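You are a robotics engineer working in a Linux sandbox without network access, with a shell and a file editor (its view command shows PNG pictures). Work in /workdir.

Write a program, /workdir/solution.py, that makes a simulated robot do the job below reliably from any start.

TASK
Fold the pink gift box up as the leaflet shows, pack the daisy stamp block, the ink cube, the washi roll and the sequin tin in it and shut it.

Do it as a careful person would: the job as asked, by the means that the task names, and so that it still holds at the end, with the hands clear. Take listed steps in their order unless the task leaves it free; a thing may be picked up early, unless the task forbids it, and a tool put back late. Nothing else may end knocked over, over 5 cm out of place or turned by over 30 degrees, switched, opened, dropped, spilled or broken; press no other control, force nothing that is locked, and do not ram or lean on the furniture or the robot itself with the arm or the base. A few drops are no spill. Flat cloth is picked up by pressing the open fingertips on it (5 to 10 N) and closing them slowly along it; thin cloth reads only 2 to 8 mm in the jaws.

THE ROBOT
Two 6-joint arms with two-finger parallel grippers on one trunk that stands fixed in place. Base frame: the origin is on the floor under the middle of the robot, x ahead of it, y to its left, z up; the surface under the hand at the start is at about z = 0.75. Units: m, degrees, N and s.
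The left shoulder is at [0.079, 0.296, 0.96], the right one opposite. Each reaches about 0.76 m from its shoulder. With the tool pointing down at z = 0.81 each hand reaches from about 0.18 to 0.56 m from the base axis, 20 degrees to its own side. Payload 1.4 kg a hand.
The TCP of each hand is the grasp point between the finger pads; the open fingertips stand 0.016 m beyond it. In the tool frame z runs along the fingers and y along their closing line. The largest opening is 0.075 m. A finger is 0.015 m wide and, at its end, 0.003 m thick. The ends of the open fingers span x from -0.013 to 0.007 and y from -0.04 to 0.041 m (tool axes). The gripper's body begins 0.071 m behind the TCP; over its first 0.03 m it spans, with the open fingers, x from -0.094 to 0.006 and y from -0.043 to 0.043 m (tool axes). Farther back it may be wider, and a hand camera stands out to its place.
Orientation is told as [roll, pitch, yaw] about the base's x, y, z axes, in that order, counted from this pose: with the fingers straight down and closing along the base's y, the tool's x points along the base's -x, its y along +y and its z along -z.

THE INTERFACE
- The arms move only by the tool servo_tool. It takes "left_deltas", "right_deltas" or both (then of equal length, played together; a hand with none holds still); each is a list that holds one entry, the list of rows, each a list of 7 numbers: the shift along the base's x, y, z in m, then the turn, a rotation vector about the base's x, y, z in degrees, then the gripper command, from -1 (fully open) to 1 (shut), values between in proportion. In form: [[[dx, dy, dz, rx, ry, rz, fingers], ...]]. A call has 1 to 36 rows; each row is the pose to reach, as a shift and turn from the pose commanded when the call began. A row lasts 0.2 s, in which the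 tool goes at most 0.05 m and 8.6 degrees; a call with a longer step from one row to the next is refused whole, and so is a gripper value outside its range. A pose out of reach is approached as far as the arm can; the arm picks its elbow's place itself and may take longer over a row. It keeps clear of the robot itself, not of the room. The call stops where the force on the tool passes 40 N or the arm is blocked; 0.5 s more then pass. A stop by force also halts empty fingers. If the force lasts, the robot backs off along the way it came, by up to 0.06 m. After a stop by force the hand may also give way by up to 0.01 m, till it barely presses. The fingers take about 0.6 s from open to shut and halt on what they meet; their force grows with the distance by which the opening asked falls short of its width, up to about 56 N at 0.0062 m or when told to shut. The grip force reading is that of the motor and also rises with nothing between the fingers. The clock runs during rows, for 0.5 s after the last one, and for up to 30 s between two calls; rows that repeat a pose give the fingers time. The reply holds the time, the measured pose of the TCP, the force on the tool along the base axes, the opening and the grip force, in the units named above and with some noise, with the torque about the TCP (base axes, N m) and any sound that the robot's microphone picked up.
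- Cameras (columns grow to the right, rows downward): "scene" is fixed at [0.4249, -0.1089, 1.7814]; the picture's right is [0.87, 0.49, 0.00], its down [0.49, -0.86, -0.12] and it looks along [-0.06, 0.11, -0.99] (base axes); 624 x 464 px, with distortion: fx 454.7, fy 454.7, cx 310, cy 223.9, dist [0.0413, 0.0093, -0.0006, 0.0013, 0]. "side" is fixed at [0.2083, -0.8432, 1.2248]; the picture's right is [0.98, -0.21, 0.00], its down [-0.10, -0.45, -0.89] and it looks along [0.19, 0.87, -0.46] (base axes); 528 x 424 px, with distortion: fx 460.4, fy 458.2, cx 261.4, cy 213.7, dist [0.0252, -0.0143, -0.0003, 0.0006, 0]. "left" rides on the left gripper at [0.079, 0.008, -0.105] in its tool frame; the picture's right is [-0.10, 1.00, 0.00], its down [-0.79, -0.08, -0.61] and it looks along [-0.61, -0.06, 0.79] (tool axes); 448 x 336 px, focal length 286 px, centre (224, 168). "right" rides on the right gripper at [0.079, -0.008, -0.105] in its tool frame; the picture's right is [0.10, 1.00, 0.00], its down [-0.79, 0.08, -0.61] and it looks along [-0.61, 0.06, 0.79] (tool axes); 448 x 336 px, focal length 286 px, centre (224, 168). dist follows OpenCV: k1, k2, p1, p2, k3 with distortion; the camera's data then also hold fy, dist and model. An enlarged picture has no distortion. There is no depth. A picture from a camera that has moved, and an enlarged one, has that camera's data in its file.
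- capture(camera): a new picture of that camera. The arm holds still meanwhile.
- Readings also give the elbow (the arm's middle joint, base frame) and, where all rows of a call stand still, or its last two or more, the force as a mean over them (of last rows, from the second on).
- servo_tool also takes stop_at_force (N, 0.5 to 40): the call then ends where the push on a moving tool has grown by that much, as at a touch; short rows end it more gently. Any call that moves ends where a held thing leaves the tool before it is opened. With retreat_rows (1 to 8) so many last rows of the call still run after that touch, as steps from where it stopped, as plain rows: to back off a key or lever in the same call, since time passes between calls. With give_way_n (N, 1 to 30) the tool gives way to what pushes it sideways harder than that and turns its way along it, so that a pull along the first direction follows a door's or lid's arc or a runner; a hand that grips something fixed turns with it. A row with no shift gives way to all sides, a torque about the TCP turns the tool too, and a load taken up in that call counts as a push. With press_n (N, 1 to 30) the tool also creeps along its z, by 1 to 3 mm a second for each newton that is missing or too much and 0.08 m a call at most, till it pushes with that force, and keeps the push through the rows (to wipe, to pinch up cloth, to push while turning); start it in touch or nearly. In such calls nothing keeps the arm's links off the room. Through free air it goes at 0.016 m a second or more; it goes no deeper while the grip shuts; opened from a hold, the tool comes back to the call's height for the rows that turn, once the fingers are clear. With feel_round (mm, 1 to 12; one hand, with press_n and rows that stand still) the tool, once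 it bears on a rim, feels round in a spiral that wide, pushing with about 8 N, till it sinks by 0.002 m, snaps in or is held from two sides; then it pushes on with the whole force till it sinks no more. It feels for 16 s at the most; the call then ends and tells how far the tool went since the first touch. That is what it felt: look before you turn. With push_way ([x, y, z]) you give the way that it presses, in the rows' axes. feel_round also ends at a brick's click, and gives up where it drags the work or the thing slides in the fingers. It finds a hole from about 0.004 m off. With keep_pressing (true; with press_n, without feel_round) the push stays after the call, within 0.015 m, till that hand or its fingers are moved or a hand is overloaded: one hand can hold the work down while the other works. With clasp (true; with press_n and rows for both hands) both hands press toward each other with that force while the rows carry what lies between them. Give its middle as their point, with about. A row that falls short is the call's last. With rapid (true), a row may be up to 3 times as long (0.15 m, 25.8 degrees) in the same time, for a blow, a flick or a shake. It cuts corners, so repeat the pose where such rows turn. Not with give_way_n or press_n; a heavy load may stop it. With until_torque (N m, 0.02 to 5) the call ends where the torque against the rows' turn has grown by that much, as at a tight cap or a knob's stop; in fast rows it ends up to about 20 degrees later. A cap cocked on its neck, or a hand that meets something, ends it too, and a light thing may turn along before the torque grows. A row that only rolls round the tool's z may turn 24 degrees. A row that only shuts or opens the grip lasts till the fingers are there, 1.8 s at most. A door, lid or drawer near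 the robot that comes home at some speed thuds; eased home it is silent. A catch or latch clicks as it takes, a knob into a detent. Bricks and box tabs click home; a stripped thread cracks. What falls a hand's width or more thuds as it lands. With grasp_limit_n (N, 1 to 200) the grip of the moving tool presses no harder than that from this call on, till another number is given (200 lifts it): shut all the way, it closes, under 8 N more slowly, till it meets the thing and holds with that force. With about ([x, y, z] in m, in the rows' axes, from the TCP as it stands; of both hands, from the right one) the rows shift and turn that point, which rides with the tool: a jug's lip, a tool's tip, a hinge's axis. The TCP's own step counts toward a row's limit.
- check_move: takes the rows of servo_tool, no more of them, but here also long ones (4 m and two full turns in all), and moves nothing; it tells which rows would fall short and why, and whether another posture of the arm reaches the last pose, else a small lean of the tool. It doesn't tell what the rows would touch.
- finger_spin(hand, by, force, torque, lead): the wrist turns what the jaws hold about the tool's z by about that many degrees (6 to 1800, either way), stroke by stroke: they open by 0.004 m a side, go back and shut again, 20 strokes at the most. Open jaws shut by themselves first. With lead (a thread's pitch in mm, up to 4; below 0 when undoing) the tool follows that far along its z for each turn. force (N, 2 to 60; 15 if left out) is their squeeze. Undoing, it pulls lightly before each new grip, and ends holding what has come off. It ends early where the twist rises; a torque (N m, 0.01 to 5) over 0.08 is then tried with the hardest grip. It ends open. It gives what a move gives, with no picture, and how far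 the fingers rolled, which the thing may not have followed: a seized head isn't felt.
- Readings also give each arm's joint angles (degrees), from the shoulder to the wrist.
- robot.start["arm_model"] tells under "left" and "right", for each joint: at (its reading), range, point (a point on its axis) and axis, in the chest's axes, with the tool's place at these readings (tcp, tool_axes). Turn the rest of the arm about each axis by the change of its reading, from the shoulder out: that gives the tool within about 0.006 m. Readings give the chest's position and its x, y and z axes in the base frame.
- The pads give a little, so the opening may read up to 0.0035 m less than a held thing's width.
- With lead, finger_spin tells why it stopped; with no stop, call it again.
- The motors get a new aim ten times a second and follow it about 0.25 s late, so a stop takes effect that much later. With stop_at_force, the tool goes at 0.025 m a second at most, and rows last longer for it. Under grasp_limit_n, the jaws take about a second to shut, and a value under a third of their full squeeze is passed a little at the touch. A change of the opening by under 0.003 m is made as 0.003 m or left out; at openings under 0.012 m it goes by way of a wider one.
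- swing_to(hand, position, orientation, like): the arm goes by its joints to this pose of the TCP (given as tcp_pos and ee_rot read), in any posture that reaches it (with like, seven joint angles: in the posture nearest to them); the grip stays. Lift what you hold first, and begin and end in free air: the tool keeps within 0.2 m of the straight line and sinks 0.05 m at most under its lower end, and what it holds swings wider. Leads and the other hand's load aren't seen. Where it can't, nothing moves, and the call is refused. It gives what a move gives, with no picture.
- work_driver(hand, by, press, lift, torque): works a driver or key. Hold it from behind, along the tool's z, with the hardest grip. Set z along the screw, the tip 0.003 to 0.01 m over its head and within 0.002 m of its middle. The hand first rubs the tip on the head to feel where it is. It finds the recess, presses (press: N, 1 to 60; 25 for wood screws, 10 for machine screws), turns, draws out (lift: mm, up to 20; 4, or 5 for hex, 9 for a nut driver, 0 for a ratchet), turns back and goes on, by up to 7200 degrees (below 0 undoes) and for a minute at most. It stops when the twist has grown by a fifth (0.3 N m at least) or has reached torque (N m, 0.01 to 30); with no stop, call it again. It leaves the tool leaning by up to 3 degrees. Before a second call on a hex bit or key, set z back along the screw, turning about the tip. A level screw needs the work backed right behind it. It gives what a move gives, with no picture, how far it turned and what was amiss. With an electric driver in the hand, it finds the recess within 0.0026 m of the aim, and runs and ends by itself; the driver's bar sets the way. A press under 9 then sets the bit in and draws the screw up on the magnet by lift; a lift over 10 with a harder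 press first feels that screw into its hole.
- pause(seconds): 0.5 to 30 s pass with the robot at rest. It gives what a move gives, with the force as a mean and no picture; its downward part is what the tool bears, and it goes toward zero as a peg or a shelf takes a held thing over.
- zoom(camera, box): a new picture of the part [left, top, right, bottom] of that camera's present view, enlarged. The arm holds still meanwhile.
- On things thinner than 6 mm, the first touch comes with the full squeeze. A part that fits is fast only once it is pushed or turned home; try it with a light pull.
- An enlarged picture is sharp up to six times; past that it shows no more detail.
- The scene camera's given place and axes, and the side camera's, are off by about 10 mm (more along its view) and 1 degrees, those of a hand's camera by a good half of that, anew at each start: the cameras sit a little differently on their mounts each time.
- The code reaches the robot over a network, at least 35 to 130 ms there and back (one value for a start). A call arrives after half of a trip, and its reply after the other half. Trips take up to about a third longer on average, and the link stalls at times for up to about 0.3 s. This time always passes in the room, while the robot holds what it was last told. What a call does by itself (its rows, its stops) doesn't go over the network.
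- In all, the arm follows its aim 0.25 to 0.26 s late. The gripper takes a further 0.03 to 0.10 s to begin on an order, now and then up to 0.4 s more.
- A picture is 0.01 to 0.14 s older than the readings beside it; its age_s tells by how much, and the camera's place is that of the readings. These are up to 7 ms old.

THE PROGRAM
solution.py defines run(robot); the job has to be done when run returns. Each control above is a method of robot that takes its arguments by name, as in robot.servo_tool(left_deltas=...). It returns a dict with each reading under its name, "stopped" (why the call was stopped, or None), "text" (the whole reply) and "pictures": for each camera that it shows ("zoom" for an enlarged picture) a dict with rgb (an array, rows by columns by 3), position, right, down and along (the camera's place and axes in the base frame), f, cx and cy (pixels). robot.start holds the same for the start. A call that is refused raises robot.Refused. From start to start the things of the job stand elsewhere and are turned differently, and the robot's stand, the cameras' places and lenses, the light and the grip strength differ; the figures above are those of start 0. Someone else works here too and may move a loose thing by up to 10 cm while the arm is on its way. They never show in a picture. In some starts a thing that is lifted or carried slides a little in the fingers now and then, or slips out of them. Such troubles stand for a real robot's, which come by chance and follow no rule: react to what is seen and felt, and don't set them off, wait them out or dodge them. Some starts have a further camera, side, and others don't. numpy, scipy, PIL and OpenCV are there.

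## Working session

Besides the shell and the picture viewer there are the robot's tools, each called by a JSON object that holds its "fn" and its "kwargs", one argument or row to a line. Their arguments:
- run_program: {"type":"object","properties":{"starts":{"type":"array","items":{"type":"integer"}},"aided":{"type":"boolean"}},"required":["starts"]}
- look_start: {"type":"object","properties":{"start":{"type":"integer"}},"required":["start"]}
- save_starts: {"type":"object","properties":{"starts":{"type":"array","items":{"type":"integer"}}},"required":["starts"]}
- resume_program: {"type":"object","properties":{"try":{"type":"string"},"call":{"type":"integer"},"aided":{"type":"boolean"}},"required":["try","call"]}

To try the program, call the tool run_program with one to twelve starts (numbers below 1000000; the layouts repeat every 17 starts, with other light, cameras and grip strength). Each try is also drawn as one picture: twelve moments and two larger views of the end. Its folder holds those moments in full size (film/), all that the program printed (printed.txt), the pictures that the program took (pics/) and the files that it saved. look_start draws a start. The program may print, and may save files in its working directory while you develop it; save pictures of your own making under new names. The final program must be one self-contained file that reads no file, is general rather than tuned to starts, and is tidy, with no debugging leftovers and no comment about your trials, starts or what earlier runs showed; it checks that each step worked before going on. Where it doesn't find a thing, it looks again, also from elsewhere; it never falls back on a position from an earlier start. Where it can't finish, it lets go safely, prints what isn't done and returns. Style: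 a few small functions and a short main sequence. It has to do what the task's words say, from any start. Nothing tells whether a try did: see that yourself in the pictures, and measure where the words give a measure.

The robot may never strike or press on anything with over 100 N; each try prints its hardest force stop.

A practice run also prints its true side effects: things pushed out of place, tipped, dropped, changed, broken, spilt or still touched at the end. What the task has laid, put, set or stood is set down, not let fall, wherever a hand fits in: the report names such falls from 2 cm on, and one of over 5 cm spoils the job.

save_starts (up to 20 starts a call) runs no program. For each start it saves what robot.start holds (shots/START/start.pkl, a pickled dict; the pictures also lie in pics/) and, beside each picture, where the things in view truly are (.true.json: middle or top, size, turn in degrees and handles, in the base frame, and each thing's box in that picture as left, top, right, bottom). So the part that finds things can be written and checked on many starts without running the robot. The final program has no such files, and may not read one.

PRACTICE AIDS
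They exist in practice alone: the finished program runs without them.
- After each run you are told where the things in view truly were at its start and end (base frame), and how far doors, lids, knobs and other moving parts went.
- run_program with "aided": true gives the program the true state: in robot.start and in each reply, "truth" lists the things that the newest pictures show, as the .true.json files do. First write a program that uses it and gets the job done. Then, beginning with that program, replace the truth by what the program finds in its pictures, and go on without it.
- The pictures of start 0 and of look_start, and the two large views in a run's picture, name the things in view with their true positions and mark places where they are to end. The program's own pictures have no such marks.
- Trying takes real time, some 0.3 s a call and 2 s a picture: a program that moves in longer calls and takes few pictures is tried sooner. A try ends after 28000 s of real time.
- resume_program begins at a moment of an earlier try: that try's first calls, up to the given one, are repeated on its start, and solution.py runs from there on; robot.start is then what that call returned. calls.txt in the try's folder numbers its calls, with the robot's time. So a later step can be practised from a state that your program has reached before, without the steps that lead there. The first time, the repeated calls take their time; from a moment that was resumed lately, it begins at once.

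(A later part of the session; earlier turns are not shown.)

```bash
cd /workdir && cat src/a_geom.py src/b_arm.py src/c_box.py
```

```text
"""Fold the pink gift box, pack the four craft things in it and shut it.

Lengths are in mm, angles in degrees, forces in N. The world frame is the robot's
base frame lifted to the table top.
"""
import re

import cv2
import numpy as np
from numpy.linalg import inv, norm
from scipy.optimize import least_squares
from scipy.spatial.transform import Rotation

X, Y, Z = np.eye(3)
DOWN = np.diag([-1.0, 1.0, -1.0])


class Stuck(Exception):
    """A step cannot be carried out."""


# ---------------------------------------------------------------- geometry

def world(metres):
    return np.array(metres) * 1000 - 750 * Z


def turn(axis, degrees):
    return cv2.Rodrigues(np.asarray(axis, float) * np.radians(degrees))[0]


def rotvec(R):
    return np.degrees(Rotation.from_matrix(R).as_rotvec())


def pose(at=(0, 0, 0), R=np.eye(3)):
    T = np.eye(4)
    T[:3, :3], T[:3, 3] = R, at
    return T


def about(point, axis, degrees):
    R = turn(axis, degrees)
    return pose(point - R @ point, R)


def nudge(x):
    return pose(x[:3], turn(x[3:], 1))


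def between(A, B):
    """Shift and rotation vector that lead from pose A to pose B."""
    return np.r_[B[:3, 3] - A[:3, 3], rotvec(B[:3, :3] @ A[:3, :3].T)]


def advance(A, step):
    return pose(A[:3, 3] + step[:3], turn(step[3:], 1) @ A[:3, :3])


def apply(T, points):
    return np.asarray(points, float) @ T[:3, :3].T + T[:3, 3]


def sin(degrees):
    return np.sin(np.radians(degrees))


def cos(degrees):
    return np.cos(np.radians(degrees))


def stated_pose(picture):
    axes = np.c_[picture["right"], picture["down"], picture["along"]]
    return pose(world(picture["position"]), Rotation.from_matrix(axes).as_matrix())


# ---------------------------------------------------------------- the arms

JOINTS = [0, 1, 3, 4, 5, 6]
STIFFNESS = np.radians([80, 80, 80, 10, 10, 10]) * 1000  # N mm per degree
FRICTION = np.array([0.37, 0.31, 0.33, 0.8, 0.85, 0.9])  # degrees that a joint trails
FRICTION_PER_LEVER = np.array([0, 2.33, 2.3, 5, 5, 0]) / 1000
SAG_PER_LEVER = np.array([0, 2.5, 0, 9, 13, 0]) / 1000
FLEX = np.array([0.06, 0.05, 0.05, 0.9, 1, 0.9]) / 1000  # degrees per N mm that the readings miss
BACKLASH = 0.11
# Spread of what is calibrated: joint zeros, joint gains, arm base, camera mount.
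ERROR_SPREAD = np.r_[[1.5] * 3, [4] * 3, [0.5] * 6, [20] * 3, [1.5] * 3, [0.5] * 6]
TIPS = pose(16 * Z)


def in_short_steps(last, rows):
    steps = []
    for goal, fingers in rows:
        step = between(last, goal)
        n = int(max(norm(step[:3]) / 48, norm(step[3:]) / 8.2)) + 1
        steps += [(advance(last, step * (k + 1) / n), fingers) for k in range(n)]
        last = goal
    return steps


class Arm:
    """A soft arm, steered by where its fingertips truly are.

    Moves are given in `frame`. They lead the point between the fingertips or, with
    finger = 1 or -1, the tip on that side of the tool's y.
    """

    def __init__(self, robot, name):
        self.robot, self.name, self.reply = robot, name, robot.start
        model, chest = robot.start["arm_model"][name], world(robot.start["chest position"])
        self.home, ranges, points, axes = (np.array(model[key])[JOINTS]
                                           for key in ("at", "range", "point", "axis"))
        self.low, self.high = ranges.T
        self.low[2] = 38  # a straighter elbow does not follow its commands
        self.points, self.axes = points * 1000 + chest, axes / norm(axes, axis=1)[:, None]
        tool_axes = Rotation.from_matrix(np.transpose(model["tool_axes"])).as_matrix()
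        self.tool = self.command = pose(np.array(model["tcp"]) * 1000 + chest, tool_axes)
        self.mount = inv(self.tool) @ stated_pose(robot.start["pictures"][name])
        self.errors, self.frame = np.zeros(len(ERROR_SPREAD)), np.eye(4)
        self.q, self.way, self.trim = self.home.copy(), np.zeros(6), np.zeros(6)
        self.gap, self.finger, self.push = 75.0, 0, np.zeros(3)
        self.rows, self.last_row, self.squeeze, self.adrift, self.other = [], (self.tool, -1), 25, False, None

    def chain(self, q):
        """The TCP as the robot reads it, and each joint's place and axis."""
        T, points, axes = np.eye(4), [], []
        for point, axis, angle in zip(self.points, self.axes, q - self.home):
            points.append(apply(T, point))
            axes.append(T[:3, :3] @ axis)
            T = T @ about(point, axis, angle)
        return T @ self.tool, np.array(points), np.array(axes)

    def torques(self, q, point, force):
        T, points, axes = self.chain(q)
        return (axes * np.cross(apply(T, point) - points, force)).sum(1)

    def true_tool(self, q, way=0, errors=None):
        e = self.errors if errors is None else errors
        slack = SAG_PER_LEVER * self.torques(q, (-44, 0, -120), -Z) - BACKLASH * way
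        q = q + slack + e[:6] + e[6:12] * np.radians(q - self.home)
        return pose(400 * X) @ nudge(e[12:18]) @ pose(-400 * X) @ self.chain(q)[0]

    def true_camera(self, q, way, errors):
        return self.true_tool(q, way, errors) @ nudge(errors[18:]) @ self.mount

    def solve(self, goal, q, true=True):
        """Joint readings that bring the TCP to the goal, and what is then missing."""
        low, high = (self.low + 3, self.high - 3) if true else (self.low - 30, self.high + 30)
        for _ in range(40):
            T, points, axes = self.chain(q)
            miss = between(self.true_tool(q) if true else T, goal) * [1, 1, 1, 2, 2, 2]
            if norm(miss) < 0.03:
                break
            J = np.c_[np.radians(np.cross(axes, T[:3, 3] - points)), 2 * axes].T
            for joint in (2, 5, 3, 0):
                step = np.linalg.solve(J.T @ J + 0.003 * np.eye(6), J.T @ miss)
                if q[joint] == (high if step[joint] > 0 else low)[joint]:
                    J[:, joint] = 0
            step /= max(1, abs(step).max() / 15)
            q = np.clip(q + step, low, high)
        return q, norm(miss)

    def reaches(self, T):
        return self.solve(T @ inv(TIPS), self.home)[1] < 1

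    def first_reachable(self, frame, points, turns):
        """The first of the turns in which the fingertips reach all points."""
        for R in turns:
            if all(self.reaches(frame @ pose(at, R)) for at in points):
                return R
        raise Stuck(f"the {self.name} hand cannot reach")

    def read(self, key):
        return np.array(self.reply[f"{self.name}_{key}"])

    def joints(self):
        R = Rotation.from_euler("xyz", self.read("ee_rot"), degrees=True).as_matrix() @ DOWN
        return self.solve(pose(world(self.read("tcp_pos")), R), self.read("joint angles")[JOINTS], False)[0]

    def opening(self):
        return self.read("opening") * 1000

    def led(self):
        return TIPS @ pose(self.finger * self.gap / 2 * Y)

    def aim(self, q=None):
        return inv(self.frame) @ self.true_tool(self.q if q is None else q) @ self.led()

    def at(self):
        return self.aim(self.joints() - FLEX * self.load())[:3, 3]

    def load(self):
        return self.torques(self.q, self.led()[:3, 3], self.push)

    def queue(self, q, grip=None):
        """Add a row that leads the joints by their friction and by the push that is wanted."""
        self.way = np.clip(self.way + 12 * (q - self.q), -1, 1)
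        self.trim *= np.exp(-abs(q - self.q) / 6)
        self.q = q
        lead = self.friction() * self.way + self.trim + self.load() * (1 / STIFFNESS + FLEX)
        goal = self.chain(np.clip(q + lead, self.low + 1, self.high - 1))[0]
        self.rows.append((goal, np.clip(1 - (self.gap if grip is None else grip) / 37.5, -1, 1)))

    def friction(self):
        return FRICTION + FRICTION_PER_LEVER * abs(self.torques(self.q, (-44, 0, -131), -Z))

    def plan(self, at=None, R=None, gap=None, push=None, grip=None, pace=12, rows=1):
        """Queue a straight move; what is left out stays. `grip` is an opening asked short of `gap`."""
        first, gap0, push0 = self.aim(), self.gap, self.push
        step = between(first, pose(first[:3, 3] if at is None else at, first[:3, :3] if R is None else R))
        gap = gap0 if gap is None else gap
        push = push0 if push is None else self.frame[:3, :3] @ push
        n = int(np.ceil(max(rows, norm(step[:3]) / pace, norm(step[3:]) / min(pace / 2.5, 8),
                            abs(gap - gap0) / min(pace, 20), norm((push - push0) / [1.2, 1.2, 4]))))
        for t in np.arange(1, n + 1) / n:
            self.gap, self.push = gap0 + (gap - gap0) * t, push0 + (push - push0) * t
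            q, miss = self.solve(self.frame @ advance(first, step * t) @ inv(self.led()), self.q)
            if miss > 2: log('IK short', self.name, round(miss), q)  #dev
            if miss > 15:
                raise Stuck(f"the {self.name} hand cannot reach")
            self.queue(q, grip)
        return self

    def play(self, squeeze=25):
        """Send the queued rows. Where something leaves the grip, note it and go on."""
        rows, self.rows, self.squeeze, stops = self.rows, [], squeeze, 0
        while rows:
            rows = in_short_steps(self.command, rows)
            part, self.last_row = rows[:36], rows[-1]
            deltas = [np.r_[between(self.command, T) / [1e3, 1e3, 1e3, 1, 1, 1], fingers].tolist()
                      for T, fingers in part]
            self.other.reply, before = self.reply, self.command
            self.reply = self.robot.servo_tool(**{f"{self.name}_deltas": [deltas]}, grasp_limit_n=squeeze)
            remarks(self.reply)  #dev
            self.command, done = part[-1][0], len(part)
            if self.reply["stopped"] or "out of reach" in self.reply["text"]:
                done, stops = int(re.search(r"rows? (\d+)|$", self.reply["text"])[1] or done), stops + 1
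                self.recover([before, *(T for T, _ in part)][done - 1:done + 1])
                if stops > 3 or not re.search("left the tool|blocked", self.reply["text"]):
                    self.q, self.push, self.way, self.trim = self.joints(), 0 * Z, np.zeros(6), np.zeros(6)
                    self.last_row = self.command, part[done - 1][1]
                    raise Stuck(f"the {self.name} arm was held up")
                done -= 1
            self.other.reply, rows = self.reply, rows[done:]

    def recover(self, step):
        """A stop sets both arms' commands to where they stood; the moving one has run on a little since."""
        first, last = (self.solve(T, self.q, False)[0] for T in step)
        run_on = np.clip(1.25 * (last - first), -self.friction(), self.friction()) * bool(self.reply["stopped"])
        self.command, self.adrift = self.chain(self.joints() - run_on)[0], True
        if self.reply["stopped"]:
            other = self.other
            other.command, other.adrift, other.rows = other.chain(other.joints())[0], True, [other.last_row]
            other.reply, reply = self.reply, self.reply
            other.play(other.squeeze)
            self.reply = reply

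    def go(self, *args, squeeze=25, **kwargs):
        self.plan(*args, **kwargs).play(squeeze)

    def follow(self, at, R=None, gap=None, more=0, least=-8, most=8):
        """A short move that pushes harder, within limits, as far as the card has kept the fingers from their aim."""
        axes = self.frame[:3, :3]
        levers = np.array([self.torques(self.q, self.led()[:3, 3], axis) for axis in axes.T])
        give = np.radians(levers / STIFFNESS) @ levers.T + np.eye(3)
        push = self.push @ axes + more + np.linalg.solve(give, self.aim()[:3, 3] - self.at())
        self.go(at, R, gap, np.clip(push, least, most), rows=2)

    def settle(self, within=1.2):
        """Trim away what friction has left between the aim and the readings."""
        for _ in range(3):
            if norm(self.at() - self.aim()[:3, 3]) < within:
                break
            miss, friction = self.q - self.joints(), self.friction()
            held = friction * self.way + self.trim + miss
            off = abs(miss) > [0.05, 0.05, 0.07, 0.12, 0.15, 0.3]
            self.way = np.where(off, np.sign(miss), self.way)
            trim = np.where(held * self.way > 0.6 * friction, held, 0.85 * friction * self.way)
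            self.trim = np.where(off, np.clip(trim - friction * self.way, -friction, friction), self.trim)
            self.go()

    def swing(self, q, height):
        """Queue a move through free air, joint by joint, that stays above a height."""
        first = self.q
        n = int(abs(q - first).max() / 5) + 2
        for t in np.arange(1, n + 1) / n:
            self.queue(self.raised(first + (q - first) * (0.5 - cos(180 * t) / 2), height))

    def raised(self, q, height):
        T = self.true_tool(q)
        return self.solve(pose(max(0, height - (T @ TIPS)[2, 3]) * Z) @ T, q)[0]

    def rise(self, height):
        """Go up into free air. After a stop the commanded pose is unknown, so it is set anew there."""
        self.push = 0 * Z
        self.swing(self.raised(self.q, height), -50)
        if self.adrift:
            self.play()
            self.reply = self.robot.swing_to(
                hand=self.name, position=(self.command[:3, 3] / 1000 + 0.75 * Z).tolist(),
                orientation=Rotation.from_matrix(self.command[:3, :3] @ DOWN).as_euler("xyz", degrees=True).tolist(),
                like=self.read("joint angles").tolist())
            remarks(self.reply)  #dev
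            self.adrift = False

    def travel(self, frame, at, R, gap, finger=0, height=100):
        """Rise, cross over at a safe height and come down to a pose in a new frame."""
        self.rise(height)
        self.frame, self.gap, self.finger = frame, gap, finger
        q, miss = self.solve(frame @ pose(at, R) @ inv(self.led()), self.home)
        if miss > 15:
            raise Stuck(f"the {self.name} hand cannot reach")
        self.swing(self.raised(q, height), height)
        self.plan().go(at, R, rows=2)

    def park(self):
        self.rise(200)
        self.gap = 75
        self.swing(np.array([-50, 10, 90, 75, 90, 0]), 150)
        self.play()

    def touch(self):
        """Come down until the fingers bear, and take where they stand as the aim."""
        for _ in range(15):
            self.go(self.aim()[:3, 3] - 3 * Z)
            if _ > 6: log('touch', self.at(), self.aim()[:3, 3], self.read('ft_force'))  #dev
            if self.read("ft_force")[2] > 2 and self.at()[2] - self.aim()[2, 3] > 4:
                self.q = self.joints()
                return
        raise Stuck("the fingers found nothing to bear on")


# ---------------------------------------------------------------- the box
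# In the box's frame x points to the side that is far from the robot, y to the front wall.

def mirrored(half):
    return half + [(-x, y) for x, y in half[::-1]]


def cut_pattern():
    """Each panel's parent, the way it sticks out, its crease's place that way, its outline."""
    panels = {
        "base": (None, Y, 0, mirrored([(96.5, -86.5), (96.5, 86.5)])),
        "front": ("base", Y, 86.5, mirrored([(97.7, 86.5), (97.7, 134.7)])),
        "top": ("front", Y, 134.7, mirrored([(93.5, 134.7), (93.5, 141.3)])),
        "inner": ("top", Y, 141.3, mirrored([(93.5, 141.3), (91, 186.5), (70, 186.5),
                                             (70, 189.3), (36, 189.3), (36, 186.5)])),
        "back": ("base", -Y, 86.5, mirrored([(96.5, -134.7), (96.5, -86.5)])),
        "lid": ("back", -Y, 134.7, mirrored([(92.3, -297.5), (92.3, -134.7)])),
        "flap": ("lid", -Y, 297.5, mirrored([(76, -336.5), (87.5, -297.5)])),
    }
    for s, which in ((1, "far"), (-1, "near")):
        side = f"{which} side"
        for name, parent, out, crease, outline in (
                ("side", "base", s * X, 96.5, [(96.5, -83.3), (144.5, -83.3), (144.5, 83.3), (96.5, 83.3)]),
                ("front ear", side, Y, 83.3,
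                 [(99.5, 83.3), (142.6, 83.3), (142.6, 122), (133, 142.3), (99.5, 142.3)]),
                ("back ear", side, -Y, 83.3,
                 [(99.5, -138.3), (133, -138.3), (142.6, -119), (142.6, -83.3), (99.5, -83.3)]),
                ("wing", "lid", s * X, 92.3, [(92.3, -290), (132, -274.5), (132, -184), (125, -170),
                                              (116, -156), (105, -145.5), (92.3, -140)])):
            panels[f"{which} {name}"] = (parent, out, crease, [(s * x, y) for x, y in outline][::s])
    return panels


PANELS = cut_pattern()
SLOTS = [[(a, 77.5), (a, 81.7), (b, 81.7), (b, 77.5)] for a, b in ((35, 71.2), (-71.2, -35))]
HALF_CARD = 1.5


def inside(outline, points):
    a = np.array(outline)
    d, y = np.roll(a, -1, 0) - a, points[:, 1, None] - a[:, 1]
    crossed = ((y < 0) != (y < d[:, 1])) & (points[:, 0, None] < a[:, 0] + y * d[:, 0] / (d[:, 1] + 1e-9))
    return crossed.sum(1) % 2 == 1


def rim_points():
    """Points round all panels: place, outward normal, panel number, whether the edge is cut."""
    outlines = [panel[3] for panel in PANELS.values()]
    found = []
    for number, outline in [*enumerate(outlines), *((0, slot) for slot in SLOTS)]:
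        corners = np.c_[outline, np.zeros(len(outline))]
        for a, edge in zip(corners, np.roll(corners, -1, 0) - corners):
            n = int(norm(edge) / 4)
            found += [(a + edge * (k + 0.5) / n, np.cross(edge, Z) / norm(edge), number) for k in range(n)]
    points, normals, numbers = map(np.array, zip(*found))
    beyond = sum(inside(outline, points + 0.2 * normals).astype(int) for outline in outlines + SLOTS)
    return points, normals, numbers, beyond != 1


RIM, RIM_NORMAL, RIM_PANEL, RIM_CUT = rim_points()


def panel_poses(place, angles):
    poses = {None: place @ pose(HALF_CARD * Z)}
    for name, (parent, out, crease, _) in PANELS.items():
        poses[name] = poses[parent] @ about(crease * out, np.cross(out, Z), angles[name])
    return np.array([poses[name] for name in PANELS])
```

```bash
cd /workdir && cat src/e_steps.py src/dev.py exp.py
```

```text
# ---------------------------------------------------------------- the job

def viewpoints(bench, arm, targets):
    """Hand poses, varied in all joints, from which its camera looks at points of the blank."""
    for k, (out, sideways, spin) in enumerate([(10, 0, 0), (15, -20, 50), (20, 0, 90), (5, 25, 40),
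                                               (-10, 0, 0), (15, 20, -50), (20, 0, -90), (5, -25, -40)]):
        target = apply(bench.place, (0, targets[k % len(targets)], 0))
        dx, dy, _ = target - arm.points[0]
        for more in range(0, 40, 5):
            R = turn(Z, np.degrees(np.arctan2(dy, dx))) @ turn(Y, -out - more) @ turn(X, sideways) @ turn(Z, spin) @ DOWN
            camera, sight = R @ (82, 0, -122) + 100 * Z, R @ (-0.5, 0, 0.87)
            at = target - camera + sight * camera[2] / sight[2] + 100 * Z
            if at[0] > 230 and arm.solve(pose(at, R) @ inv(TIPS), arm.home)[1] < 1:
                yield at, R
                break


def prepare(bench):
    bench.left.park()
    bench.right.park()
    find_blank(bench)
    true_box(bench)  #dev
    for arm, targets in ((bench.right, (-130, 60, 90)), (bench.left, (100, 130))):
        calibrate(bench, arm, viewpoints(bench, arm, targets))
        arm.park()


def stroke(bench, arm, name, length, along, spin, over, roll=40, near=False):
    """Stand one finger on the parent panel, clamp the free edge with the other and roll the hand."""
    def tilted(degrees):
        return turn(Y, degrees) @ turn(Z, spin) @ DOWN

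    angle, inner = bench.angles[name], -np.sign(spin)
    flat = angle < 10
    foot = min(70 - length * cos(angle) - HALF_CARD * sin(angle), 5 if near else 0.75 * length)
    arm.travel(bench.crease(name), (foot - 20 * (name == "front" or not flat), along, 10), tilted(-2.8 if flat else 2), 58 if near else 75, inner, height=0 if arm.near else 80)
    arm.go((foot, along, 10), pace=6)
    arm.settle()
    arm.touch()
    show(bench, arm, 'touch')  #dev
    foot = arm.at()[0]

    def span(tilt):
        rise = min(length * sin(angle) + foot * sin(tilt), 0.98 * length)
        return foot * cos(tilt) + np.sqrt(length ** 2 - rise ** 2)

    if flat:
        arm.finger = 0.3 * inner
        if near:
            foot = 1
            arm.go(grip=length + foot, rows=4, squeeze=40)
            show(bench, arm, 'slid')  #dev
            arm.gap = arm.opening()
        arm.go(push=-22 * Z)
        arm.go(grip=span(0) - 16, rows=4, squeeze=15)
        arm.q, arm.gap, arm.finger = arm.joints(), arm.opening(), inner
    else:
        arm.plan(push=-22 * Z).go(gap=span(0))
    show(bench, arm, 'clamp')  #dev
    for tilt in np.linspace(0, roll, 11)[1:]:
        arm.plan(R=tilted(tilt), gap=span(tilt), grip=span(tilt) - 8)
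    arm.play(squeeze=15)
    show(bench, arm, 'roll')  #dev
    if angle > 35 and over:
        arm.go(gap=foot * sin(over) / sin(over - roll), grip=foot * sin(over) / sin(over - roll), rows=6, squeeze=20)
        show(bench, arm, 'shut', 60)  #dev
        if arm.opening() < 28:
            bench.robot.pause(seconds=15)
            show(bench, arm, 'held')  #dev
    arm.go(gap=75, push=-8 * Z)
    arm.plan(push=0 * Z).go((foot, along, 60), tilted(0))
    show(bench, arm, 'off')  #dev


def raise_side(bench, name):
    arm = bench.right
    s = 1 if name == "near side" else -1
    arm.near = False
    for _ in range(5):
        if bench.angles[name] > 82:
            return
        stroke(bench, arm, name, 48, -30 * s, 90 * s, 160)
        arm.near = True
        bench.look(arm, [{name: angle} for angle in range(0, 106, 15)])
    raise Stuck(f"the {name} would not stand up")


def from_end(sv, tilt=20):
    """The hand closes across the box and leans toward the front (sv = 1) or the back."""
    return turn(X, -tilt * sv) @ turn(Z, -90 * sv) @ DOWN


def hold(bench, arm, at, R, gap=60):
    """Press the card to the table with both open fingertips."""
    arm.travel(bench.place, (*at, 10), R, gap)
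    arm.touch()
    arm.go(push=-27 * Z)
    show(bench, arm, 'hold')  #dev


def fold_ear(bench, arm, su, sv, over):
    """Sweep an ear round with one finger and pinch it toward its side wall."""
    out, inward, reach = sv * Y, -su * X, 42
    hinge = np.array([96.5 * su, 83.3 * sv, 16]) + 6 * out
    start = hinge + reach * out - 30 * inward
    R = arm.first_reachable(bench.place, [start - 12 * inward + 50 * Z, hinge + reach * (0.3 * inward - 0.8 * out)],
                            (turn(Y, -lean) @ turn(Z, spin * sv) @ turn(Y, 21) @ DOWN
                             for lean in range(0, 40, 4) for spin in range(90, 60, -5)))
    start -= abs(R[0, 2]) * 25 * inward
    backing = hinge * [1, 1, 3] - 20 * out
    arm.travel(bench.place, start, R, 12, su * sv, height=85)
    arm.settle(2)
    show(bench, arm, 'start %s' % rotvec(R @ DOWN).round())  #dev
    for angle in np.linspace(0, over, 11):
        tip = hinge + reach * (cos(angle - 2) * out + sin(angle - 2) * inward)
        outside = backing - np.interp(angle, (120, over), (22, 3)) * inward
        arm.plan(tip, gap=abs((tip - outside) @ R[:, 1]),
                 push=1.5 * (cos(min(angle, 90)) * inward - sin(angle) * out), pace=8)
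        if round(angle / over * 10) in (10,): arm.play(); show(bench, arm, round(angle), 0)  #dev
    arm.play()
    bench.robot.pause(seconds=10)
    arm.plan(hinge + 5 * out + 45 * inward, gap=70, push=0 * Z).go(hinge + 25 * out + 45 * inward + 55 * Z)
    show(bench, arm, 'off')  #dev


def ears(bench, sv):
    cheat(bench); bench.left.adrift = bench.right.adrift = True  #dev
    arm, other = (bench.left, bench.right)[::sv]
    arm.park()
    hold(bench, other, (0, -118 * sv), from_end(-sv))
    for su in (-1, 1):
        fold_ear(bench, arm, su, sv, 145)
    arm.park()


def carry(bench, arm, at, R, goal):
    """Take the box by a standing wall and slide it to a new place."""
    arm.travel(bench.place, at, R, 45, height=80)
    arm.settle(2)
    arm.go(gap=3, grip=0, squeeze=20)
    show(bench, arm, 'took')  #dev
    arm.frame = bench.place = goal
    arm.go(at, R, grip=0, pace=8, squeeze=20)
    arm.plan(gap=45).go(np.add(at, 45 * Z))
    show(bench, arm, 'put')  #dev


def fold_over(bench, arm, name, length, along, spin, over):
    """Stand one finger clear of a raised panel and lay the panel over with the other."""
    foot = min(57, 70 - length * cos(bench.angles[name]))
    reach = 0.63 * foot

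    def across(angle):
        x, z = foot + reach * cos(angle) + np.interp(angle, (125, 150), (1.5, 4)), reach * sin(angle) - HALF_CARD * (1 + cos(angle))
        return dict(R=turn(Y, np.degrees(np.arctan2(z, x))) @ turn(Z, spin) @ DOWN, gap=min(75, np.hypot(x, z)))

    upright = turn(Y, 6) @ turn(Z, spin) @ DOWN
    arm.travel(bench.crease(name), (foot - 15, along, 10), upright, 75, -np.sign(spin), height=80)
    arm.go((foot, along, 10), pace=6)
    arm.settle()
    arm.touch()
    foot = arm.at()[0]
    arm.plan(push=-27 * Z)
    for angle in np.linspace(bench.angles[name] - 5, over, 14):
        arm.plan(**across(angle))
    arm.play(squeeze=20)
    show(bench, arm, 'over', 60)  #dev
    bench.robot.pause(seconds=15)
    show(bench, arm, 'held')  #dev
    arm.go(gap=75, push=-8 * Z)
    arm.plan(push=0 * Z).go((foot - 10, along, 65), upright)
    show(bench, arm, 'off')  #dev


def sides_over(bench):
    for name, s in (("near side", 1), ("far side", -1)):
        cheat(bench); bench.left.adrift = bench.right.adrift = True  #dev
        fold_over(bench, bench.right, name, 48, -30 * s, 90 * s, 155)


def lift_front(bench):
    cheat(bench); bench.right.near = False  #dev
    carry(bench, bench.right, (-96.5, -20, 25), turn(Z, 90) @ DOWN, pose((395, -220, 0), turn(Z, -12))); cheat(bench)  #dev


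def lift_top(bench):
    cheat(bench); bench.right.near = False  #dev
    stroke(bench, bench.right, "top", 51.8, -15, 90, 0, 50)
    cheat(bench)  #dev


def toward(degrees):
    return cos(degrees) * Y + sin(degrees) * Z


def lean(degrees):
    return turn(X, -degrees) @ turn(Y, -22) @ DOWN


def roll_front(bench):
    arm, hinge = bench.left, np.array([-20, 86.5, HALF_CARD])
    hold(bench, bench.right, (-20, -40), turn(X, 22) @ DOWN, 4)
    cheat(bench)  #dev
    arm.travel(bench.place, hinge + (0, 114, 8), lean(50), 0, -1)
    arm.settle()
    arm.go(hinge + (0, 78, 7), pace=6)
    show(bench, arm, 'under', 60)  #dev
    limits, before = dict(least=(-1.5, -6, -16), most=(1.5, 1, 5)), 0 * Z
    for front in range(0, 91, 9):
        at = hinge + 48.2 * toward(front) + 30 * toward(front + 35) + 4 * toward(front - 55)
        push = 2.5 * toward(front + 100)
        arm.follow(at, gap=np.interp(front, (45, 90), (0, 50)), more=push - before, **limits)
        before = push
        if front % 18 == 0: show(bench, arm, (front, (arm.push @ arm.frame[:3, :3]).round().astype(int).tolist()))  #dev
    limits["most"] = 1.5, -2.5, 0
    for over in range(133, 246, 8):
        at = hinge + 48.2 * Z + 6.6 * toward(min(over, 185)) + 30 * toward(over) + 3 * toward(over - 90)
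        tilt = np.interp(over, (115, 150, 185, 245), (50, 45, 33, 0))
        gap = (89 + np.interp(over, (115, 150, 185), (15, 6, 0)) - at[1]) / cos(tilt)
        push = -3.5 * Y - np.interp(over, (115, 180, 200, 245), (2, 5, 8, 4)) * Z
        arm.follow(at, lean(tilt), gap, push - before, **limits)
        before = push
        show(bench, arm, (over, (arm.push @ arm.frame[:3, :3]).round().astype(int).tolist()))  #dev
    arm.go((hinge[0], 78.5, 20), gap=10, push=-6 * Z, grip=0, rows=10, squeeze=35)
    show(bench, arm, 'squeezed')  #dev
    remarks(bench.robot.pause(seconds=5))
    show(bench, arm, 'held')  #dev
    arm.go(grip=0, push=-20 * Z, squeeze=15)
    show(bench, arm, 'down')  #dev


def lid_flaps(bench):
    arm = bench.right
    bench.left.go(push=0 * Z, grip=0, squeeze=15); bench.left.finger = 0; bench.left.go(gap=40); bench.left.park(); cheat(bench)  #dev
    carry(bench, arm, (-96.5, -20, 25), turn(Z, 90) @ DOWN, pose((395, -200, 0))); arm.near = False
    for name, s in (("near wing", 1), ("far wing", -1)):
        for _ in range(2):
            cheat(bench)  #dev
            stroke(bench, arm, name, 39.7, -225 * s, -90 * s, 0)
        cheat(bench)  #dev
        fold_over(bench, arm, name, 39.7, -225 * s, -90 * s, 163)
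    for _ in range(2):
        cheat(bench)  #dev
        stroke(bench, arm, "flap", 39, 15, -90, 0)
    cheat(bench)  #dev


def hold_front(bench):
    arm = bench.left
    arm.travel(bench.place, (0, 82, 62), lean(45), 40, -1)
    arm.settle()
    arm.touch()
    arm.go(push=-12 * Z)
    show(bench, arm, 'hold', 70)  #dev


def on_lid(back, lid, along, under=0):
    """A point of the lid, so far along from its hinge and under its middle plane."""
    out = 180 - back - lid
    return HALF_CARD * Z - 86.5 * Y + 48.2 * toward(180 - back) + along * toward(out) + under * toward(out - 90)


def raise_back(bench):
    arm, flap = bench.right, bench.angles["flap"]
    hold_front(bench)

    def grip(back, depth=20):
        return (on_lid(back, 0, 162.8 + depth * cos(flap), depth * sin(flap)),
                turn(X, 85 - flap - 0.8 * back) @ DOWN)

    arm.travel(bench.place, *grip(0, 50), 30)
    arm.go(*grip(0))
    arm.settle(2)
    arm.go(gap=3, grip=0, rows=4, squeeze=20)
    show(bench, arm, 'took', 70)  #dev
    for back in range(10, 91, 10):
        arm.plan(*grip(back), push=1.2 * toward(90 - back), grip=0)
    arm.play(squeeze=20)
    show(bench, arm, 'up', 200)  #dev
    bench.robot.pause(seconds=12)
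    for back in (80, 70, 60, 52):
        arm.plan(*grip(back), push=0 * Z, grip=0)
    arm.play(squeeze=20)
    arm.plan(gap=30).go(*grip(52, 60))
    show(bench, arm, 'off')  #dev


def shut_lid(bench):
    left, right = bench.left, bench.right
    cheat(bench)  #dev
    first = bench.angles["back"]
    right.travel(bench.place, on_lid(first, 0, 200, -30), turn(X, 55) @ DOWN, 0, 1, height=230)
    right.go(on_lid(first, 0, 140, -15))
    for back in np.linspace(first, 90, 5):
        right.plan(on_lid(back, 0, np.interp(back, (65, 90), (140, 100)), -2), push=toward(90 - back))
    right.play()
    show(bench, right, 'upright')  #dev
    before = 1.0 * Y
    for lid in range(6, 61, 6):
        push = 2 * toward(-lid)
        right.follow(on_lid(90, lid, 90, -2), turn(X, 55 - lid / 3) @ DOWN, more=push - before, least=(-1, -1, -6), most=(1, 3.5, 1))
        before = push
        show(bench, right, lid, 150 * (lid == 60))  #dev
    left.plan(push=0 * Z).plan((0, 130, 80)).go((0, 130, 165), lean(10), 60)
    show(bench, left, 'let go')  #dev
    left.plan(on_lid(90, 50, 145, -2)).go(on_lid(90, 65, 145, -2), push=-1 * Z, pace=6)
    show(bench, left, 'on lid')  #dev
    right.plan(push=0 * Z).plan(on_lid(90, 60, 80, -30)).plan((0, -125, 70), turn(X, 10) @ DOWN)
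    right.go((-15, -125, 10), DOWN)
    right.go((-15, -103, 8), pace=5)
    right.settle()
    right.touch()
    right.go(push=-27 * Z)
    show(bench, right, 'backstop', 150)  #dev
    left.finger, before = 1, -1 * Z
    for lid, flap in [(65, flap) for flap in range(45, 106, 10)] + [(lid, 107) for lid in range(68, 81, 3)]:
        tip = on_lid(90, lid, 164.3 + 23 * cos(flap), 23 * sin(flap))
        _, y, z = on_lid(90, lid, 143, -2) - tip
        push = -np.interp(flap, (45, 95), (0, 6.5)) * toward(90 - lid) - 2 * Z
        left.follow(tip, lean(np.degrees(np.arctan2(z, -y))), np.hypot(y, z), push - before, least=(-1, -9, -8), most=(1, 0, 1))
        before = push
        show(bench, left, (lid, flap), 100 * (lid in (68, 80)))  #dev
    left.finger = -1
    left.go(gap=60, R=lean(10), push=-3 * Z)
    show(bench, left, 'released')  #dev
    left.go(on_lid(90, 90, 143, -2), push=-10 * Z, pace=5)
    show(bench, left, 'pressed')  #dev
    remarks(bench.robot.pause(seconds=15))
    right.park()
    left.park()
    show(bench, left, 'end', 150, at=(0, 0, 30))  #dev


STEPS = [("prepare", prepare), ("near", lambda b: raise_side(b, "near side")), ("far", lambda b: raise_side(b, "far side")), ("over", sides_over), ("lift", lift_front), ("back ears", lambda b: ears(b, -1)), ("front ears", lambda b: ears(b, 1)), ("top", lift_top), ("front", roll_front), ("latch", None), ("flaps", lid_flaps), ("back", raise_back), ("shut", shut_lid)]
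import pickle, time, base64, zlib, traceback
_log = open('log.txt', 'w'); _rows = open('rows.txt', 'w'); _t0 = time.time(); _kept = [0]
np.set_printoptions(linewidth=220, suppress=True, precision=1)
def log(*a, **k): print(*a, file=_log, flush=True, **k)
def keep(name, **data):
    _kept[0] += 1
    if KEEP: pickle.dump(data, open('%s_%03d.pkl' % (name, _kept[0]), 'wb'))
def remarks(r):
    extra = [l for l in r['text'].split('\n') if not l.startswith(('time', 'left_', 'right_', 'chest', 'stops so far', 'left joints', 'right joints'))]
    if extra: log('TEXT', extra)
def short(n): return ''.join(w[0] for w in n.split()) if ' ' in n else n
def true_angles(robot):
    out = {}
    for t in robot.truth:
        if 'now' in t:
            n = t['name'].replace('pink gift box ', '').replace('right', 'near').replace('left', 'far').replace('lid ', '').replace(' wall', '').replace('wall ', '')
            out[n] = t['now']
    return out
def true_box(b):
    t = [t for t in b.robot.truth if t['name'] == 'pink gift box']
    if not t: return None
    T = pose(world(t[0]['centre']) - 1.5 * Z, turn(Z, t[0]['yaw'] - 180))
    if not hasattr(b, 'to_mine'): b.to_mine = b.place @ inv(T)
    d = between(np.eye(4), inv(b.place) @ b.to_mine @ T)
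    return np.r_[d[[0, 1, 2, 5]], t[0]['tilt']].round().astype(int)
def cheat(b):
    b.robot.capture(camera='scene')
    b.angles.update({k: v for k, v in true_angles(b.robot).items() if k in b.angles})
    t = [t for t in b.robot.truth if t['name'] == 'pink gift box']
    b.place = b.to_mine @ pose(world(t[0]['centre']) * [1, 1, 0], turn(Z, t[0]['yaw'] - 180)); b.place[2, 3] = 0
    log('cheat', b.place[:2, 3], rotvec(b.place[:3, :3])[2].round(), ' '.join('%s:%.0f' % (short(k), v) for k, v in b.angles.items() if abs(v) > 1))
def report(b, names, score, x, doubt):
    ta = true_angles(b.robot)
    log('  look', b.place[:2, 3].round(), round(rotvec(b.place[:3, :3])[2], 1), 'sc', int(score), 'off', true_box(b), ' '.join('%s %.0f(%s)' % (short(n), b.angles[n], ta.get(n, '?')) for n in names))
def show(b, arm, tag='', half=0, cam='side', at=None):
    p = arm.at(); F = arm.frame[:3, :3].T
    if half and PICS:
        c = b.robot.cams.get(cam) or b.robot.cams['scene']; cam = cam if cam in b.robot.cams else 'scene'
        d = apply(inv(stated_pose(c)), apply(arm.frame, p + 10 * Z if at is None else at)); x, y = d[:2] / d[2] * c['f'] + [c['cx'], c['cy']]; w = half / d[2] * c['f']; H, W = c['shape']
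        try: b.robot.zoom(camera=cam, box=[int(max(0, x - w)), int(max(0, y - w * H / W)), int(min(W, x + w)), int(min(H, y + w * H / W))]); _kept[0] += 1; cv2.imwrite('s_%03d.png' % _kept[0], cv2.putText(b.robot.last['pictures']['zoom']['rgb'][..., ::-1].copy(), str(tag), (5, 35), 0, 1.2, (0, 255, 255), 2))
        except b.robot.Refused as e: log(e)
    log(tag, arm.name[0], p.round().astype(int), 'e', (p - arm.aim()[:3, 3]).round().astype(int), 'F', (F @ arm.read('ft_force')).round().astype(int), 'Ty%.1f' % (F @ arm.read('torque'))[1], 'o%.0f/%.0f' % (arm.opening(), arm.read('grasp_force')),
        'box', true_box(b), ' '.join('%s:%.0f' % (short(k), v) for k, v in sorted(true_angles(b.robot).items()) if abs(v - b.robot.shown.get(k, 0)) > 0.9))
    b.robot.shown.update({k: v for k, v in true_angles(b.robot).items() if abs(v - b.robot.shown.get(k, 0)) > 0.9})
class Spy:
    def __init__(s, robot):
        s.r = robot; s.start = robot.start; s.Refused = robot.Refused; s.n = 0; s.truth = robot.start.get('truth', []); s.shown = {}
        s.cams = {k: {**{a: b for a, b in v.items() if a != 'rgb'}, 'shape': v['rgb'].shape[:2]} for k, v in robot.start.get('pictures', {}).items()}
    def __getattr__(s, k):
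        def f(**a):
            s.n += 1; prev = s.__dict__.get('last', {}); s.last = getattr(s.r, k)(**a)
            if k == 'servo_tool':
                h = 'left' if 'left_deltas' in a else 'right'
                print(s.n, h, s.last['time'], s.last['stopped'], '\n', np.array(a[h + '_deltas'][0]) * [1e3, 1e3, 1e3, 1, 1, 1, 1], '\n', *[s.last[h + '_' + x] for x in ('tcp_pos', 'ee_rot', 'joint angles', 'ft_force')], file=_rows, flush=True)
            pass; s.truth = s.last.get('truth') or s.truth; s.time = s.last.get('time', s.__dict__.get('time', 0)); return s.last
        return f
def save(b, i):
    arm = lambda a: {**a.__dict__, 'robot': None, 'other': None, 'reply': {k: v for k, v in a.reply.items() if k.startswith(('left', 'right'))}}
    d = {**b.__dict__, 'robot': (b.robot.n, b.robot.cams), 'left': arm(b.left), 'right': arm(b.right), 'scene': {**b.scene, 'rgb': 0 * b.scene['rgb']}}
    open('ck_%d.txt' % i, 'w').write('%d\n' % b.robot.n + base64.b64encode(zlib.compress(pickle.dumps(d))).decode())
def run(robot):
    robot = Spy(robot)
    if STATE:
        d = pickle.loads(zlib.decompress(base64.b64decode(STATE))); b = Bench.__new__(Bench); b.__dict__.update(d); robot.n, robot.cams = d['robot']; b.robot = robot
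        for h in ('left', 'right'): a = Arm.__new__(Arm); a.__dict__.update(d[h]); a.robot = robot; a.low[2] = 38; setattr(b, h, a); a.__dict__.setdefault('last_row', (a.command, 1 - a.gap / 37.5)); a.__dict__.setdefault('squeeze', 25)
        b.left.other, b.right.other = b.right, b.left; b.left.reply = b.right.reply = robot.start if 'left_tcp_pos' in robot.start else b.left.reply
    else: b = Bench(robot)
    for i, (name, step) in list(enumerate(STEPS))[FIRST:LAST + 1]:
        try: step(b)
        except Exception as e: log('FAILED', name, repr(e), traceback.format_exc()[-500:] if not isinstance(e, Stuck) else ''); break
        save(b, i + 1); log('== done', i, name, 'call', robot.n, 'sim', round(robot.time), 'real', round(time.time() - _t0))
def exp(b):
    arm = b.left
    arm.finger, arm.gap, arm.q = 1, 17, arm.joints()
    arm.go(push=0 * Z, grip=0, squeeze=15); arm.go((-20, 88, 27), gap=28)
    show(b, arm, 'open')
    arm.go((-20, 88, 10), push=-10 * Z, pace=4)
    show(b, arm, 'low')
    arm.go(gap=10, push=-3 * Z, grip=0, rows=10, squeeze=35)
    show(b, arm, 'squeezed')
    remarks(b.robot.pause(seconds=4))
    show(b, arm, 'held')
    arm.go(gap=14, push=0 * Z)
    arm.go((-20, 89, 30))
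    show(b, arm, 'up')
    arm.go(gap=10, grip=0, rows=6, squeeze=35)
    show(b, arm, 'squeezed')
    arm.go(grip=0, push=-25 * Z, squeeze=15)
    show(b, arm, 'down')
    b.right.travel(b.place, (70, -20, 150), turn(X, 25) @ turn(Z, -90) @ DOWN, 45, -1)
    show(b, arm, 'clear', 70)
```

```bash
cd /workdir && cat src/d_eye.py; cat off.py
```

```text
# ---------------------------------------------------------------- seeing

class View:
    """A picture, with the place of its camera and maps for finding the card's edges."""

    def __init__(self, picture, camera):
        self.rgb, self.camera = picture["rgb"], camera
        self.focal, self.centre = picture["f"], np.array([picture["cx"], picture["cy"]])
        r, g, b = cv2.GaussianBlur(self.rgb.astype(np.float32), (0, 0), 0.7).transpose(2, 0, 1)
        self.tint = 0.65 * r + 0.35 * b - g
        self.pink = self.tint / (g + 20)
        dark = cv2.morphologyEx(np.uint8(r < 62), cv2.MORPH_OPEN, np.ones((7, 7)))
        self.clear = 1 - cv2.dilate(dark, np.ones((9, 9))).astype(np.float32)

    def pixels(self, points):
        """Where points given in the camera's frame appear."""
        return points[..., :2] / np.maximum(points[..., 2:], 1) * self.focal + self.centre

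    def nearest_edges(self, pixels, normals, reach):
        """How far along each normal the pink ends; nan where it does not."""
        t = np.arange(-reach - 3, reach + 3.1, 0.5)
        line = pixels[:, None] + normals[:, None] * t[:, None]
        tint, pink, clear = (sample(image, line) for image in (self.tint, self.pink, self.clear))
        drop = 1 - (0.6 * tint[:, 8:-4] + 0.4 * tint[:, 10:-2]) / np.maximum(tint[:, 2:-10], 1)
        slope = tint[:, 4:-8] - tint[:, 8:-4]
        good = (slope >= np.roll(slope, 1, 1)) & (slope > np.roll(slope, -1, 1)) & (slope > 2)
        good &= (pink[:, :-12] > 0.1) & (clear[:, 6:-6] + clear[:, 12:] > 1.99) & (drop > 0.3)
        merit = good * (1 + np.minimum(drop, 0.8) - 0.5 * abs(t[6:-6]) / reach)
        near = merit.argmax(1)[:, None] + np.arange(3, 9)
        weight = np.take_along_axis(np.maximum(-np.diff(tint), 1e-6), near, 1)
        return np.where(good.any(1), (weight * t[near]).sum(1) / weight.sum(1) + 0.25, np.nan)


def sample(image, pixels):
    return cv2.remap(image, np.float32(pixels - 0.5), None, cv2.INTER_LINEAR)


def on_rim(poses, offset=0):
    """The rim points on the faces that the camera sees; poses and points are in its frame."""
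    facing = -np.sign((poses[:, :3, 2] * poses[:, :3, 3]).sum(1))
    points = RIM + offset + HALF_CARD * facing[RIM_PANEL, None] * Z
    return np.einsum("nij,nj->ni", poses[RIM_PANEL, :3, :3], points) + poses[RIM_PANEL, :3, 3]


def card_depth(poses, points):
    """At what fraction of the way to each point the line of sight first meets card."""
    depth = np.full(len(points), np.inf)
    for back, panel in zip(inv(poses), PANELS.values()):
        rays = points @ back[:3, :3].T
        t = (np.sign(back[2, 3]) * HALF_CARD - back[2, 3]) / (rays[:, 2] + 1e-9)
        met = (t > 0) & inside(panel[3], back[:3, 3] + rays * t[:, None])
        depth[met] = np.minimum(depth, t)[met]
    return depth


def measure_edges(view, poses, reach):
    """The rim points that should show as an edge: number, pixel, normal, offset of the edge seen."""
    points, outer = on_rim(poses), on_rim(poses, 4 * RIM_NORMAL)
    pixels = view.pixels(points)
    normals = (view.pixels(on_rim(poses, np.cross(Z, RIM_NORMAL))) - pixels) @ [[0, -1], [1, 0]]
    normals /= norm(normals, axis=1)[:, None] + 1e-9
    width = ((view.pixels(outer) - pixels) * normals).sum(1)
    normals *= np.sign(width)[:, None]
    cut_shows = RIM_CUT & (((outer - points) * points).sum(1) < -norm(points, axis=1))
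    shown = (card_depth(poses, points) > 1 - 2 / norm(points, axis=1)) & (points[:, 2] > 30)
    shown &= (cut_shows | np.isinf(card_depth(poses, outer))) & (abs(width) > 0.5)
    shown = np.flatnonzero(shown & (sample(view.clear, pixels[None])[0] > 0.99))
    offsets = view.nearest_edges(pixels[shown], normals[shown], reach) if len(shown) else np.zeros(0)
    return shown, pixels[shown], normals[shown], offsets


def fit_edges(views, model, spread, x, reaches):
    """Fit x so that model(x), the panel poses in each view's frame, lies on the edges seen.

    Returns x, its remaining uncertainty, and the edges met less half of those missed.
    """
    for reach in reaches:
        now, moved = model(x), [model(x + 0.01 * e) for e in np.eye(len(x))]
        J, offsets = [], []
        for k, view in enumerate(views):
            shown, pixels, normals, offset = measure_edges(view, now[k], reach)
            J.append([((view.pixels(on_rim(m[k])[shown]) - pixels) * normals).sum(1) * 100 for m in moved])
            offsets.append(offset)
        J, offsets, step = np.hstack(J).T, np.nan_to_num(np.hstack(offsets), nan=1e4), 0 * x
        for sharpness in range(2, 8):
            weight = (2 / reach / (1 + ((offsets - J @ step) * sharpness / reach) ** 2)) ** 2
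            known = J.T @ (J * weight[:, None]) + np.diag(spread ** -2.0)
            step = np.linalg.solve(known, J.T @ (weight * offsets) - x / spread ** 2)
        x = x + step
    met = abs(offsets - J @ step) < 1.5
    return x, np.sqrt(np.diag(inv(known))), met.sum() - 0.5 * (~met).sum()


CELL = 4
GRID = np.stack(np.meshgrid(np.arange(0, 900, CELL), np.arange(-800, 600, CELL), [0], indexing="ij"), -1)[:, :, 0]


def from_above(view, image, height):
    return sample(image, view.pixels(apply(inv(view.camera), GRID + height * Z)))


class Bench:
    """The robot's arms and cameras, and what is known of the box."""

    def __init__(self, robot):
        self.robot, self.left, self.right = robot, Arm(robot, "left"), Arm(robot, "right")
        self.left.other, self.right.other = self.right, self.left
        self.scene, self.scene_fix = robot.start["pictures"]["scene"], np.eye(4)
        self.place, self.angles = np.eye(4), dict.fromkeys(PANELS, 0.0)

    def scene_view(self, points=None):
        """An undistorted picture from the scene camera, enlarged to the given points."""
        size = np.array(self.scene["rgb"].shape[1::-1])
        corners = np.array([0 * size, size])
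        if points is not None:
            whole = View(self.scene, self.scene_fix @ stated_pose(self.scene))
            pixels = whole.pixels(apply(inv(whole.camera), points))
            corners = np.clip([pixels.min(0) - 25, pixels.max(0) + 25], [[0], [40]], [size - 40, size])
        picture = self.robot.zoom(camera="scene", box=corners.astype(int).ravel().tolist())["pictures"]["zoom"]
        return View(picture, self.scene_fix @ stated_pose(picture))

    def hand_view(self, arm):
        picture = self.robot.capture(camera=arm.name)["pictures"][arm.name]
        q = arm.solve(stated_pose(picture) @ inv(arm.mount), arm.q, False)[0]
        view = View(picture, arm.true_camera(q, arm.way, arm.errors))
        view.posture = q, arm.way
        return view

    def crease(self, name):
        """A frame on a panel's crease: x points into the parent panel, z out of its inner face."""
        parent, out, distance, _ = PANELS[name]
        T = panel_poses(self.place, self.angles)[list(PANELS).index(parent)]
        return T @ pose(distance * out, np.c_[-out, np.cross(out, Z), Z])

    def look(self, arm, guesses=({},), loose=()):
        """Measure where the box lies and how far the guessed and the loose creases are folded."""
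        views = [self.scene_view(on_rim(panel_poses(self.place, self.angles))), self.hand_view(arm)]
        names = [*guesses[0], *loose]
        spread = np.r_[20, 20, 8, [15] * len(names), [1.5] * 3, [0.3] * 3, 1, 1]
        keep('look', views=[(v.rgb, v.focal, v.centre, v.camera) for v in views], place=self.place, angles=dict(self.angles), guesses=guesses, loose=loose, truth=self.robot.truth)  #dev

        def unpack(x, guess):
            angles = {**self.angles, **guess}
            angles.update({name: angles[name] + change for name, change in zip(names, x[3:])})
            return self.place @ pose((x[0], x[1], 0), turn(Z, x[2])), angles

        def attempt(guess):
            def model(x):
                poses = panel_poses(*unpack(x, guess))
                return [inv(views[0].camera @ pose((*x[-2:], 0))) @ poses,
                        inv(views[1].camera @ nudge(x[-8:-2])) @ poses]
            return *fit_edges(views, model, spread, 0 * spread, (30, 20, 12, 7, 4, 3)), guess

        x, doubt, score, guess = max(map(attempt, guesses), key=lambda result: result[2])
        if score < 60:
            raise Stuck("the box is not seen as it should be")
        self.place, self.angles = unpack(x, guess)
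        report(self, names, score, x, doubt)  #dev


def find_blank(bench):
    """Find the flat blank from above, and true the scene camera up on it."""
    view = bench.scene_view()
    seen = np.float32(from_above(view, view.pink, 3) > 0.15)
    seen -= 0.5 * from_above(view, view.clear, 3)
    patch = GRID[:175, :175] - GRID[87, 87]
    matches = []
    for yaw in range(-180, 180, 4):
        points = patch.reshape(-1, 3) @ turn(Z, yaw)
        shape = np.any([inside(panel[3], points) for panel in PANELS.values()], 0)
        overlap = cv2.filter2D(seen, -1, np.float32(shape).reshape(175, 175), borderType=cv2.BORDER_CONSTANT)
        matches.append((overlap.max(), yaw, overlap.argmax()))
    _, yaw, cell = max(matches)
    rough = pose(GRID.reshape(-1, 3)[cell], turn(Z, yaw))
    view = bench.scene_view(apply(rough, RIM))

    def place(x):
        return rough @ pose((x[0], x[1], 0), turn(Z, x[2]))

    x, _, score = fit_edges([view], lambda x: [inv(view.camera @ nudge(x[3:])) @ panel_poses(place(x), bench.angles)],
                            np.r_[50, 50, 20, 10, 10, 20, 1, 1, 0.5], np.zeros(9), (20, 12, 7, 4, 3, 3))
    log('blank', place(x)[:2, 3], yaw, x, score)  #dev
    if score < 150:
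        raise Stuck("the flat box was not found")
    bench.place, bench.scene_fix = place(x), view.camera @ nudge(x[3:]) @ inv(view.camera) @ bench.scene_fix


def true_mount(views, mount):
    """Where the camera sits on the hand, from where it sees the corners of the open fingertips."""
    corners = np.array([[6.4, -38.7, 15], [6.4, 38.7, 15]])
    red = np.float32(np.percentile([view.rgb[..., 0] for view in views], 60, axis=0))
    window = np.stack(np.meshgrid(np.arange(-35, 35, 0.25), np.arange(-45, 45, 0.25)), -1)

    def expected(x):
        return views[0].pixels(apply(inv(pose(x[:3], turn(Z, x[3])) @ mount), corners))

    seen = []
    for pixel in expected(np.zeros(4)):
        patch = sample(red, pixel + window)
        parts = cv2.connectedComponents(np.uint8(patch < (patch[-1].min() + np.median(patch[:40])) / 2))[1]
        finger = parts == parts[-1, patch[-1].argmin()]
        top = finger.any(1).argmax()
        seen.append(pixel + [window[top, finger[top + 6], 0].mean(), window[top, 0, 1]])
    x = least_squares(lambda x: (expected(x) - seen).ravel(), np.zeros(4)).x
    log('mount', x)  #dev
    return pose(x[:3], turn(Z, x[3])) @ mount


def calibrate(bench, arm, viewpoints):
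    """Learn from views of the flat blank how far the arm's readings are off."""
    flat, views = panel_poses(bench.place, bench.angles), []
    for at, R in viewpoints:
        arm.travel(np.eye(4), at, R, 75, height=90)
        views.append(bench.hand_view(arm))
    arm.mount = true_mount(views, arm.mount)

    def refit(errors, count, reaches):
        def model(x):
            return [inv(arm.true_camera(*view.posture, x)) @ flat for view in views[:count]]
        errors, _, score = fit_edges(views[:count], model, ERROR_SPREAD, errors, reaches)
        return score, tuple(errors)

    wrist_errors = [np.r_[0, 0, 0, a, b, np.zeros(19)] for a in (-5, 0, 5) for b in (-4, 0, 4)]
    score, errors = max(refit(errors, 2, (40, 30, 20, 12, 7, 4)) for errors in wrist_errors)
    for count in range(3, len(views) + 1):
        score, errors = refit(np.array(errors), count, (25, 12, 6, 3))
        log(score, end=' ')  #dev
    log('cal', arm.name, np.array(errors))  #dev
    if score < 70 * len(views):
        raise Stuck(f"the {arm.name} hand could not be trued up")
    arm.errors = np.array(errors)
import glob,pickle
exec(''.join(l for f in sorted(glob.glob('/workdir/src/[a-z]_*.py')) for l in open(f) if not l.rstrip().endswith('#dev')))
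from PIL import Image
np.set_printoptions(linewidth=200,suppress=True,precision=1)
class Fake:
    def __init__(s,i): s.start=pickle.load(open(f'/workdir/shots/{i}/start.pkl','rb'))
def draw(view,poses,reach=4,z=1):
    im=cv2.resize(view.rgb,None,fx=z,fy=z); sh,px,n,o=measure_edges(view,poses,reach)
    for p,d in zip(px,o): cv2.circle(im,tuple((p*z).astype(int).tolist()),1,(0,255,0) if abs(d)<1.5 else (0,0,255),-1)
    return im
def grid(ims,cols,w=None):
    if w: ims=[cv2.resize(i,(w,int(w*.75)),interpolation=cv2.INTER_AREA) for i in ims]
    ims=ims+[0*ims[0]]*(-len(ims)%cols); Image.fromarray(np.vstack([np.hstack(ims[k:k+cols]) for k in range(0,len(ims),cols)])).save('/tmp/m0.png')
import zlib,base64
def load(run,i):
    d=pickle.loads(zlib.decompress(base64.b64decode(open(glob.glob(f'/workdir/runs/{run}*/ck_{i}.txt')[0]).read().split('\n')[1]))); b=Bench.__new__(Bench); b.__dict__.update(d)
    for h in ('left','right'): a=Arm.__new__(Arm); a.__dict__.update(d[h]); setattr(b,h,a)
    return b
def dry(b):
    """make the bench run without a robot: ideal tracking"""
    class R:
        def pause(s,**k): pass
    b.robot=R()
    def play(s,*a,**k):
        s.trace=getattr(s,'trace',[])+[r[0] for r in s.rows]; s.rows=[]
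    Arm.play=play; Arm.joints=lambda s:s.q.copy(); Arm.opening=lambda s:s.gap
    def touch(s):
        p=s.aim()[:3,3]; p[2]=3; s.go(p)
    Arm.touch=touch
    for a in (b.left,b.right): a.adrift=False; a.low[2]=38; a.robot=b.robot
    return b
```

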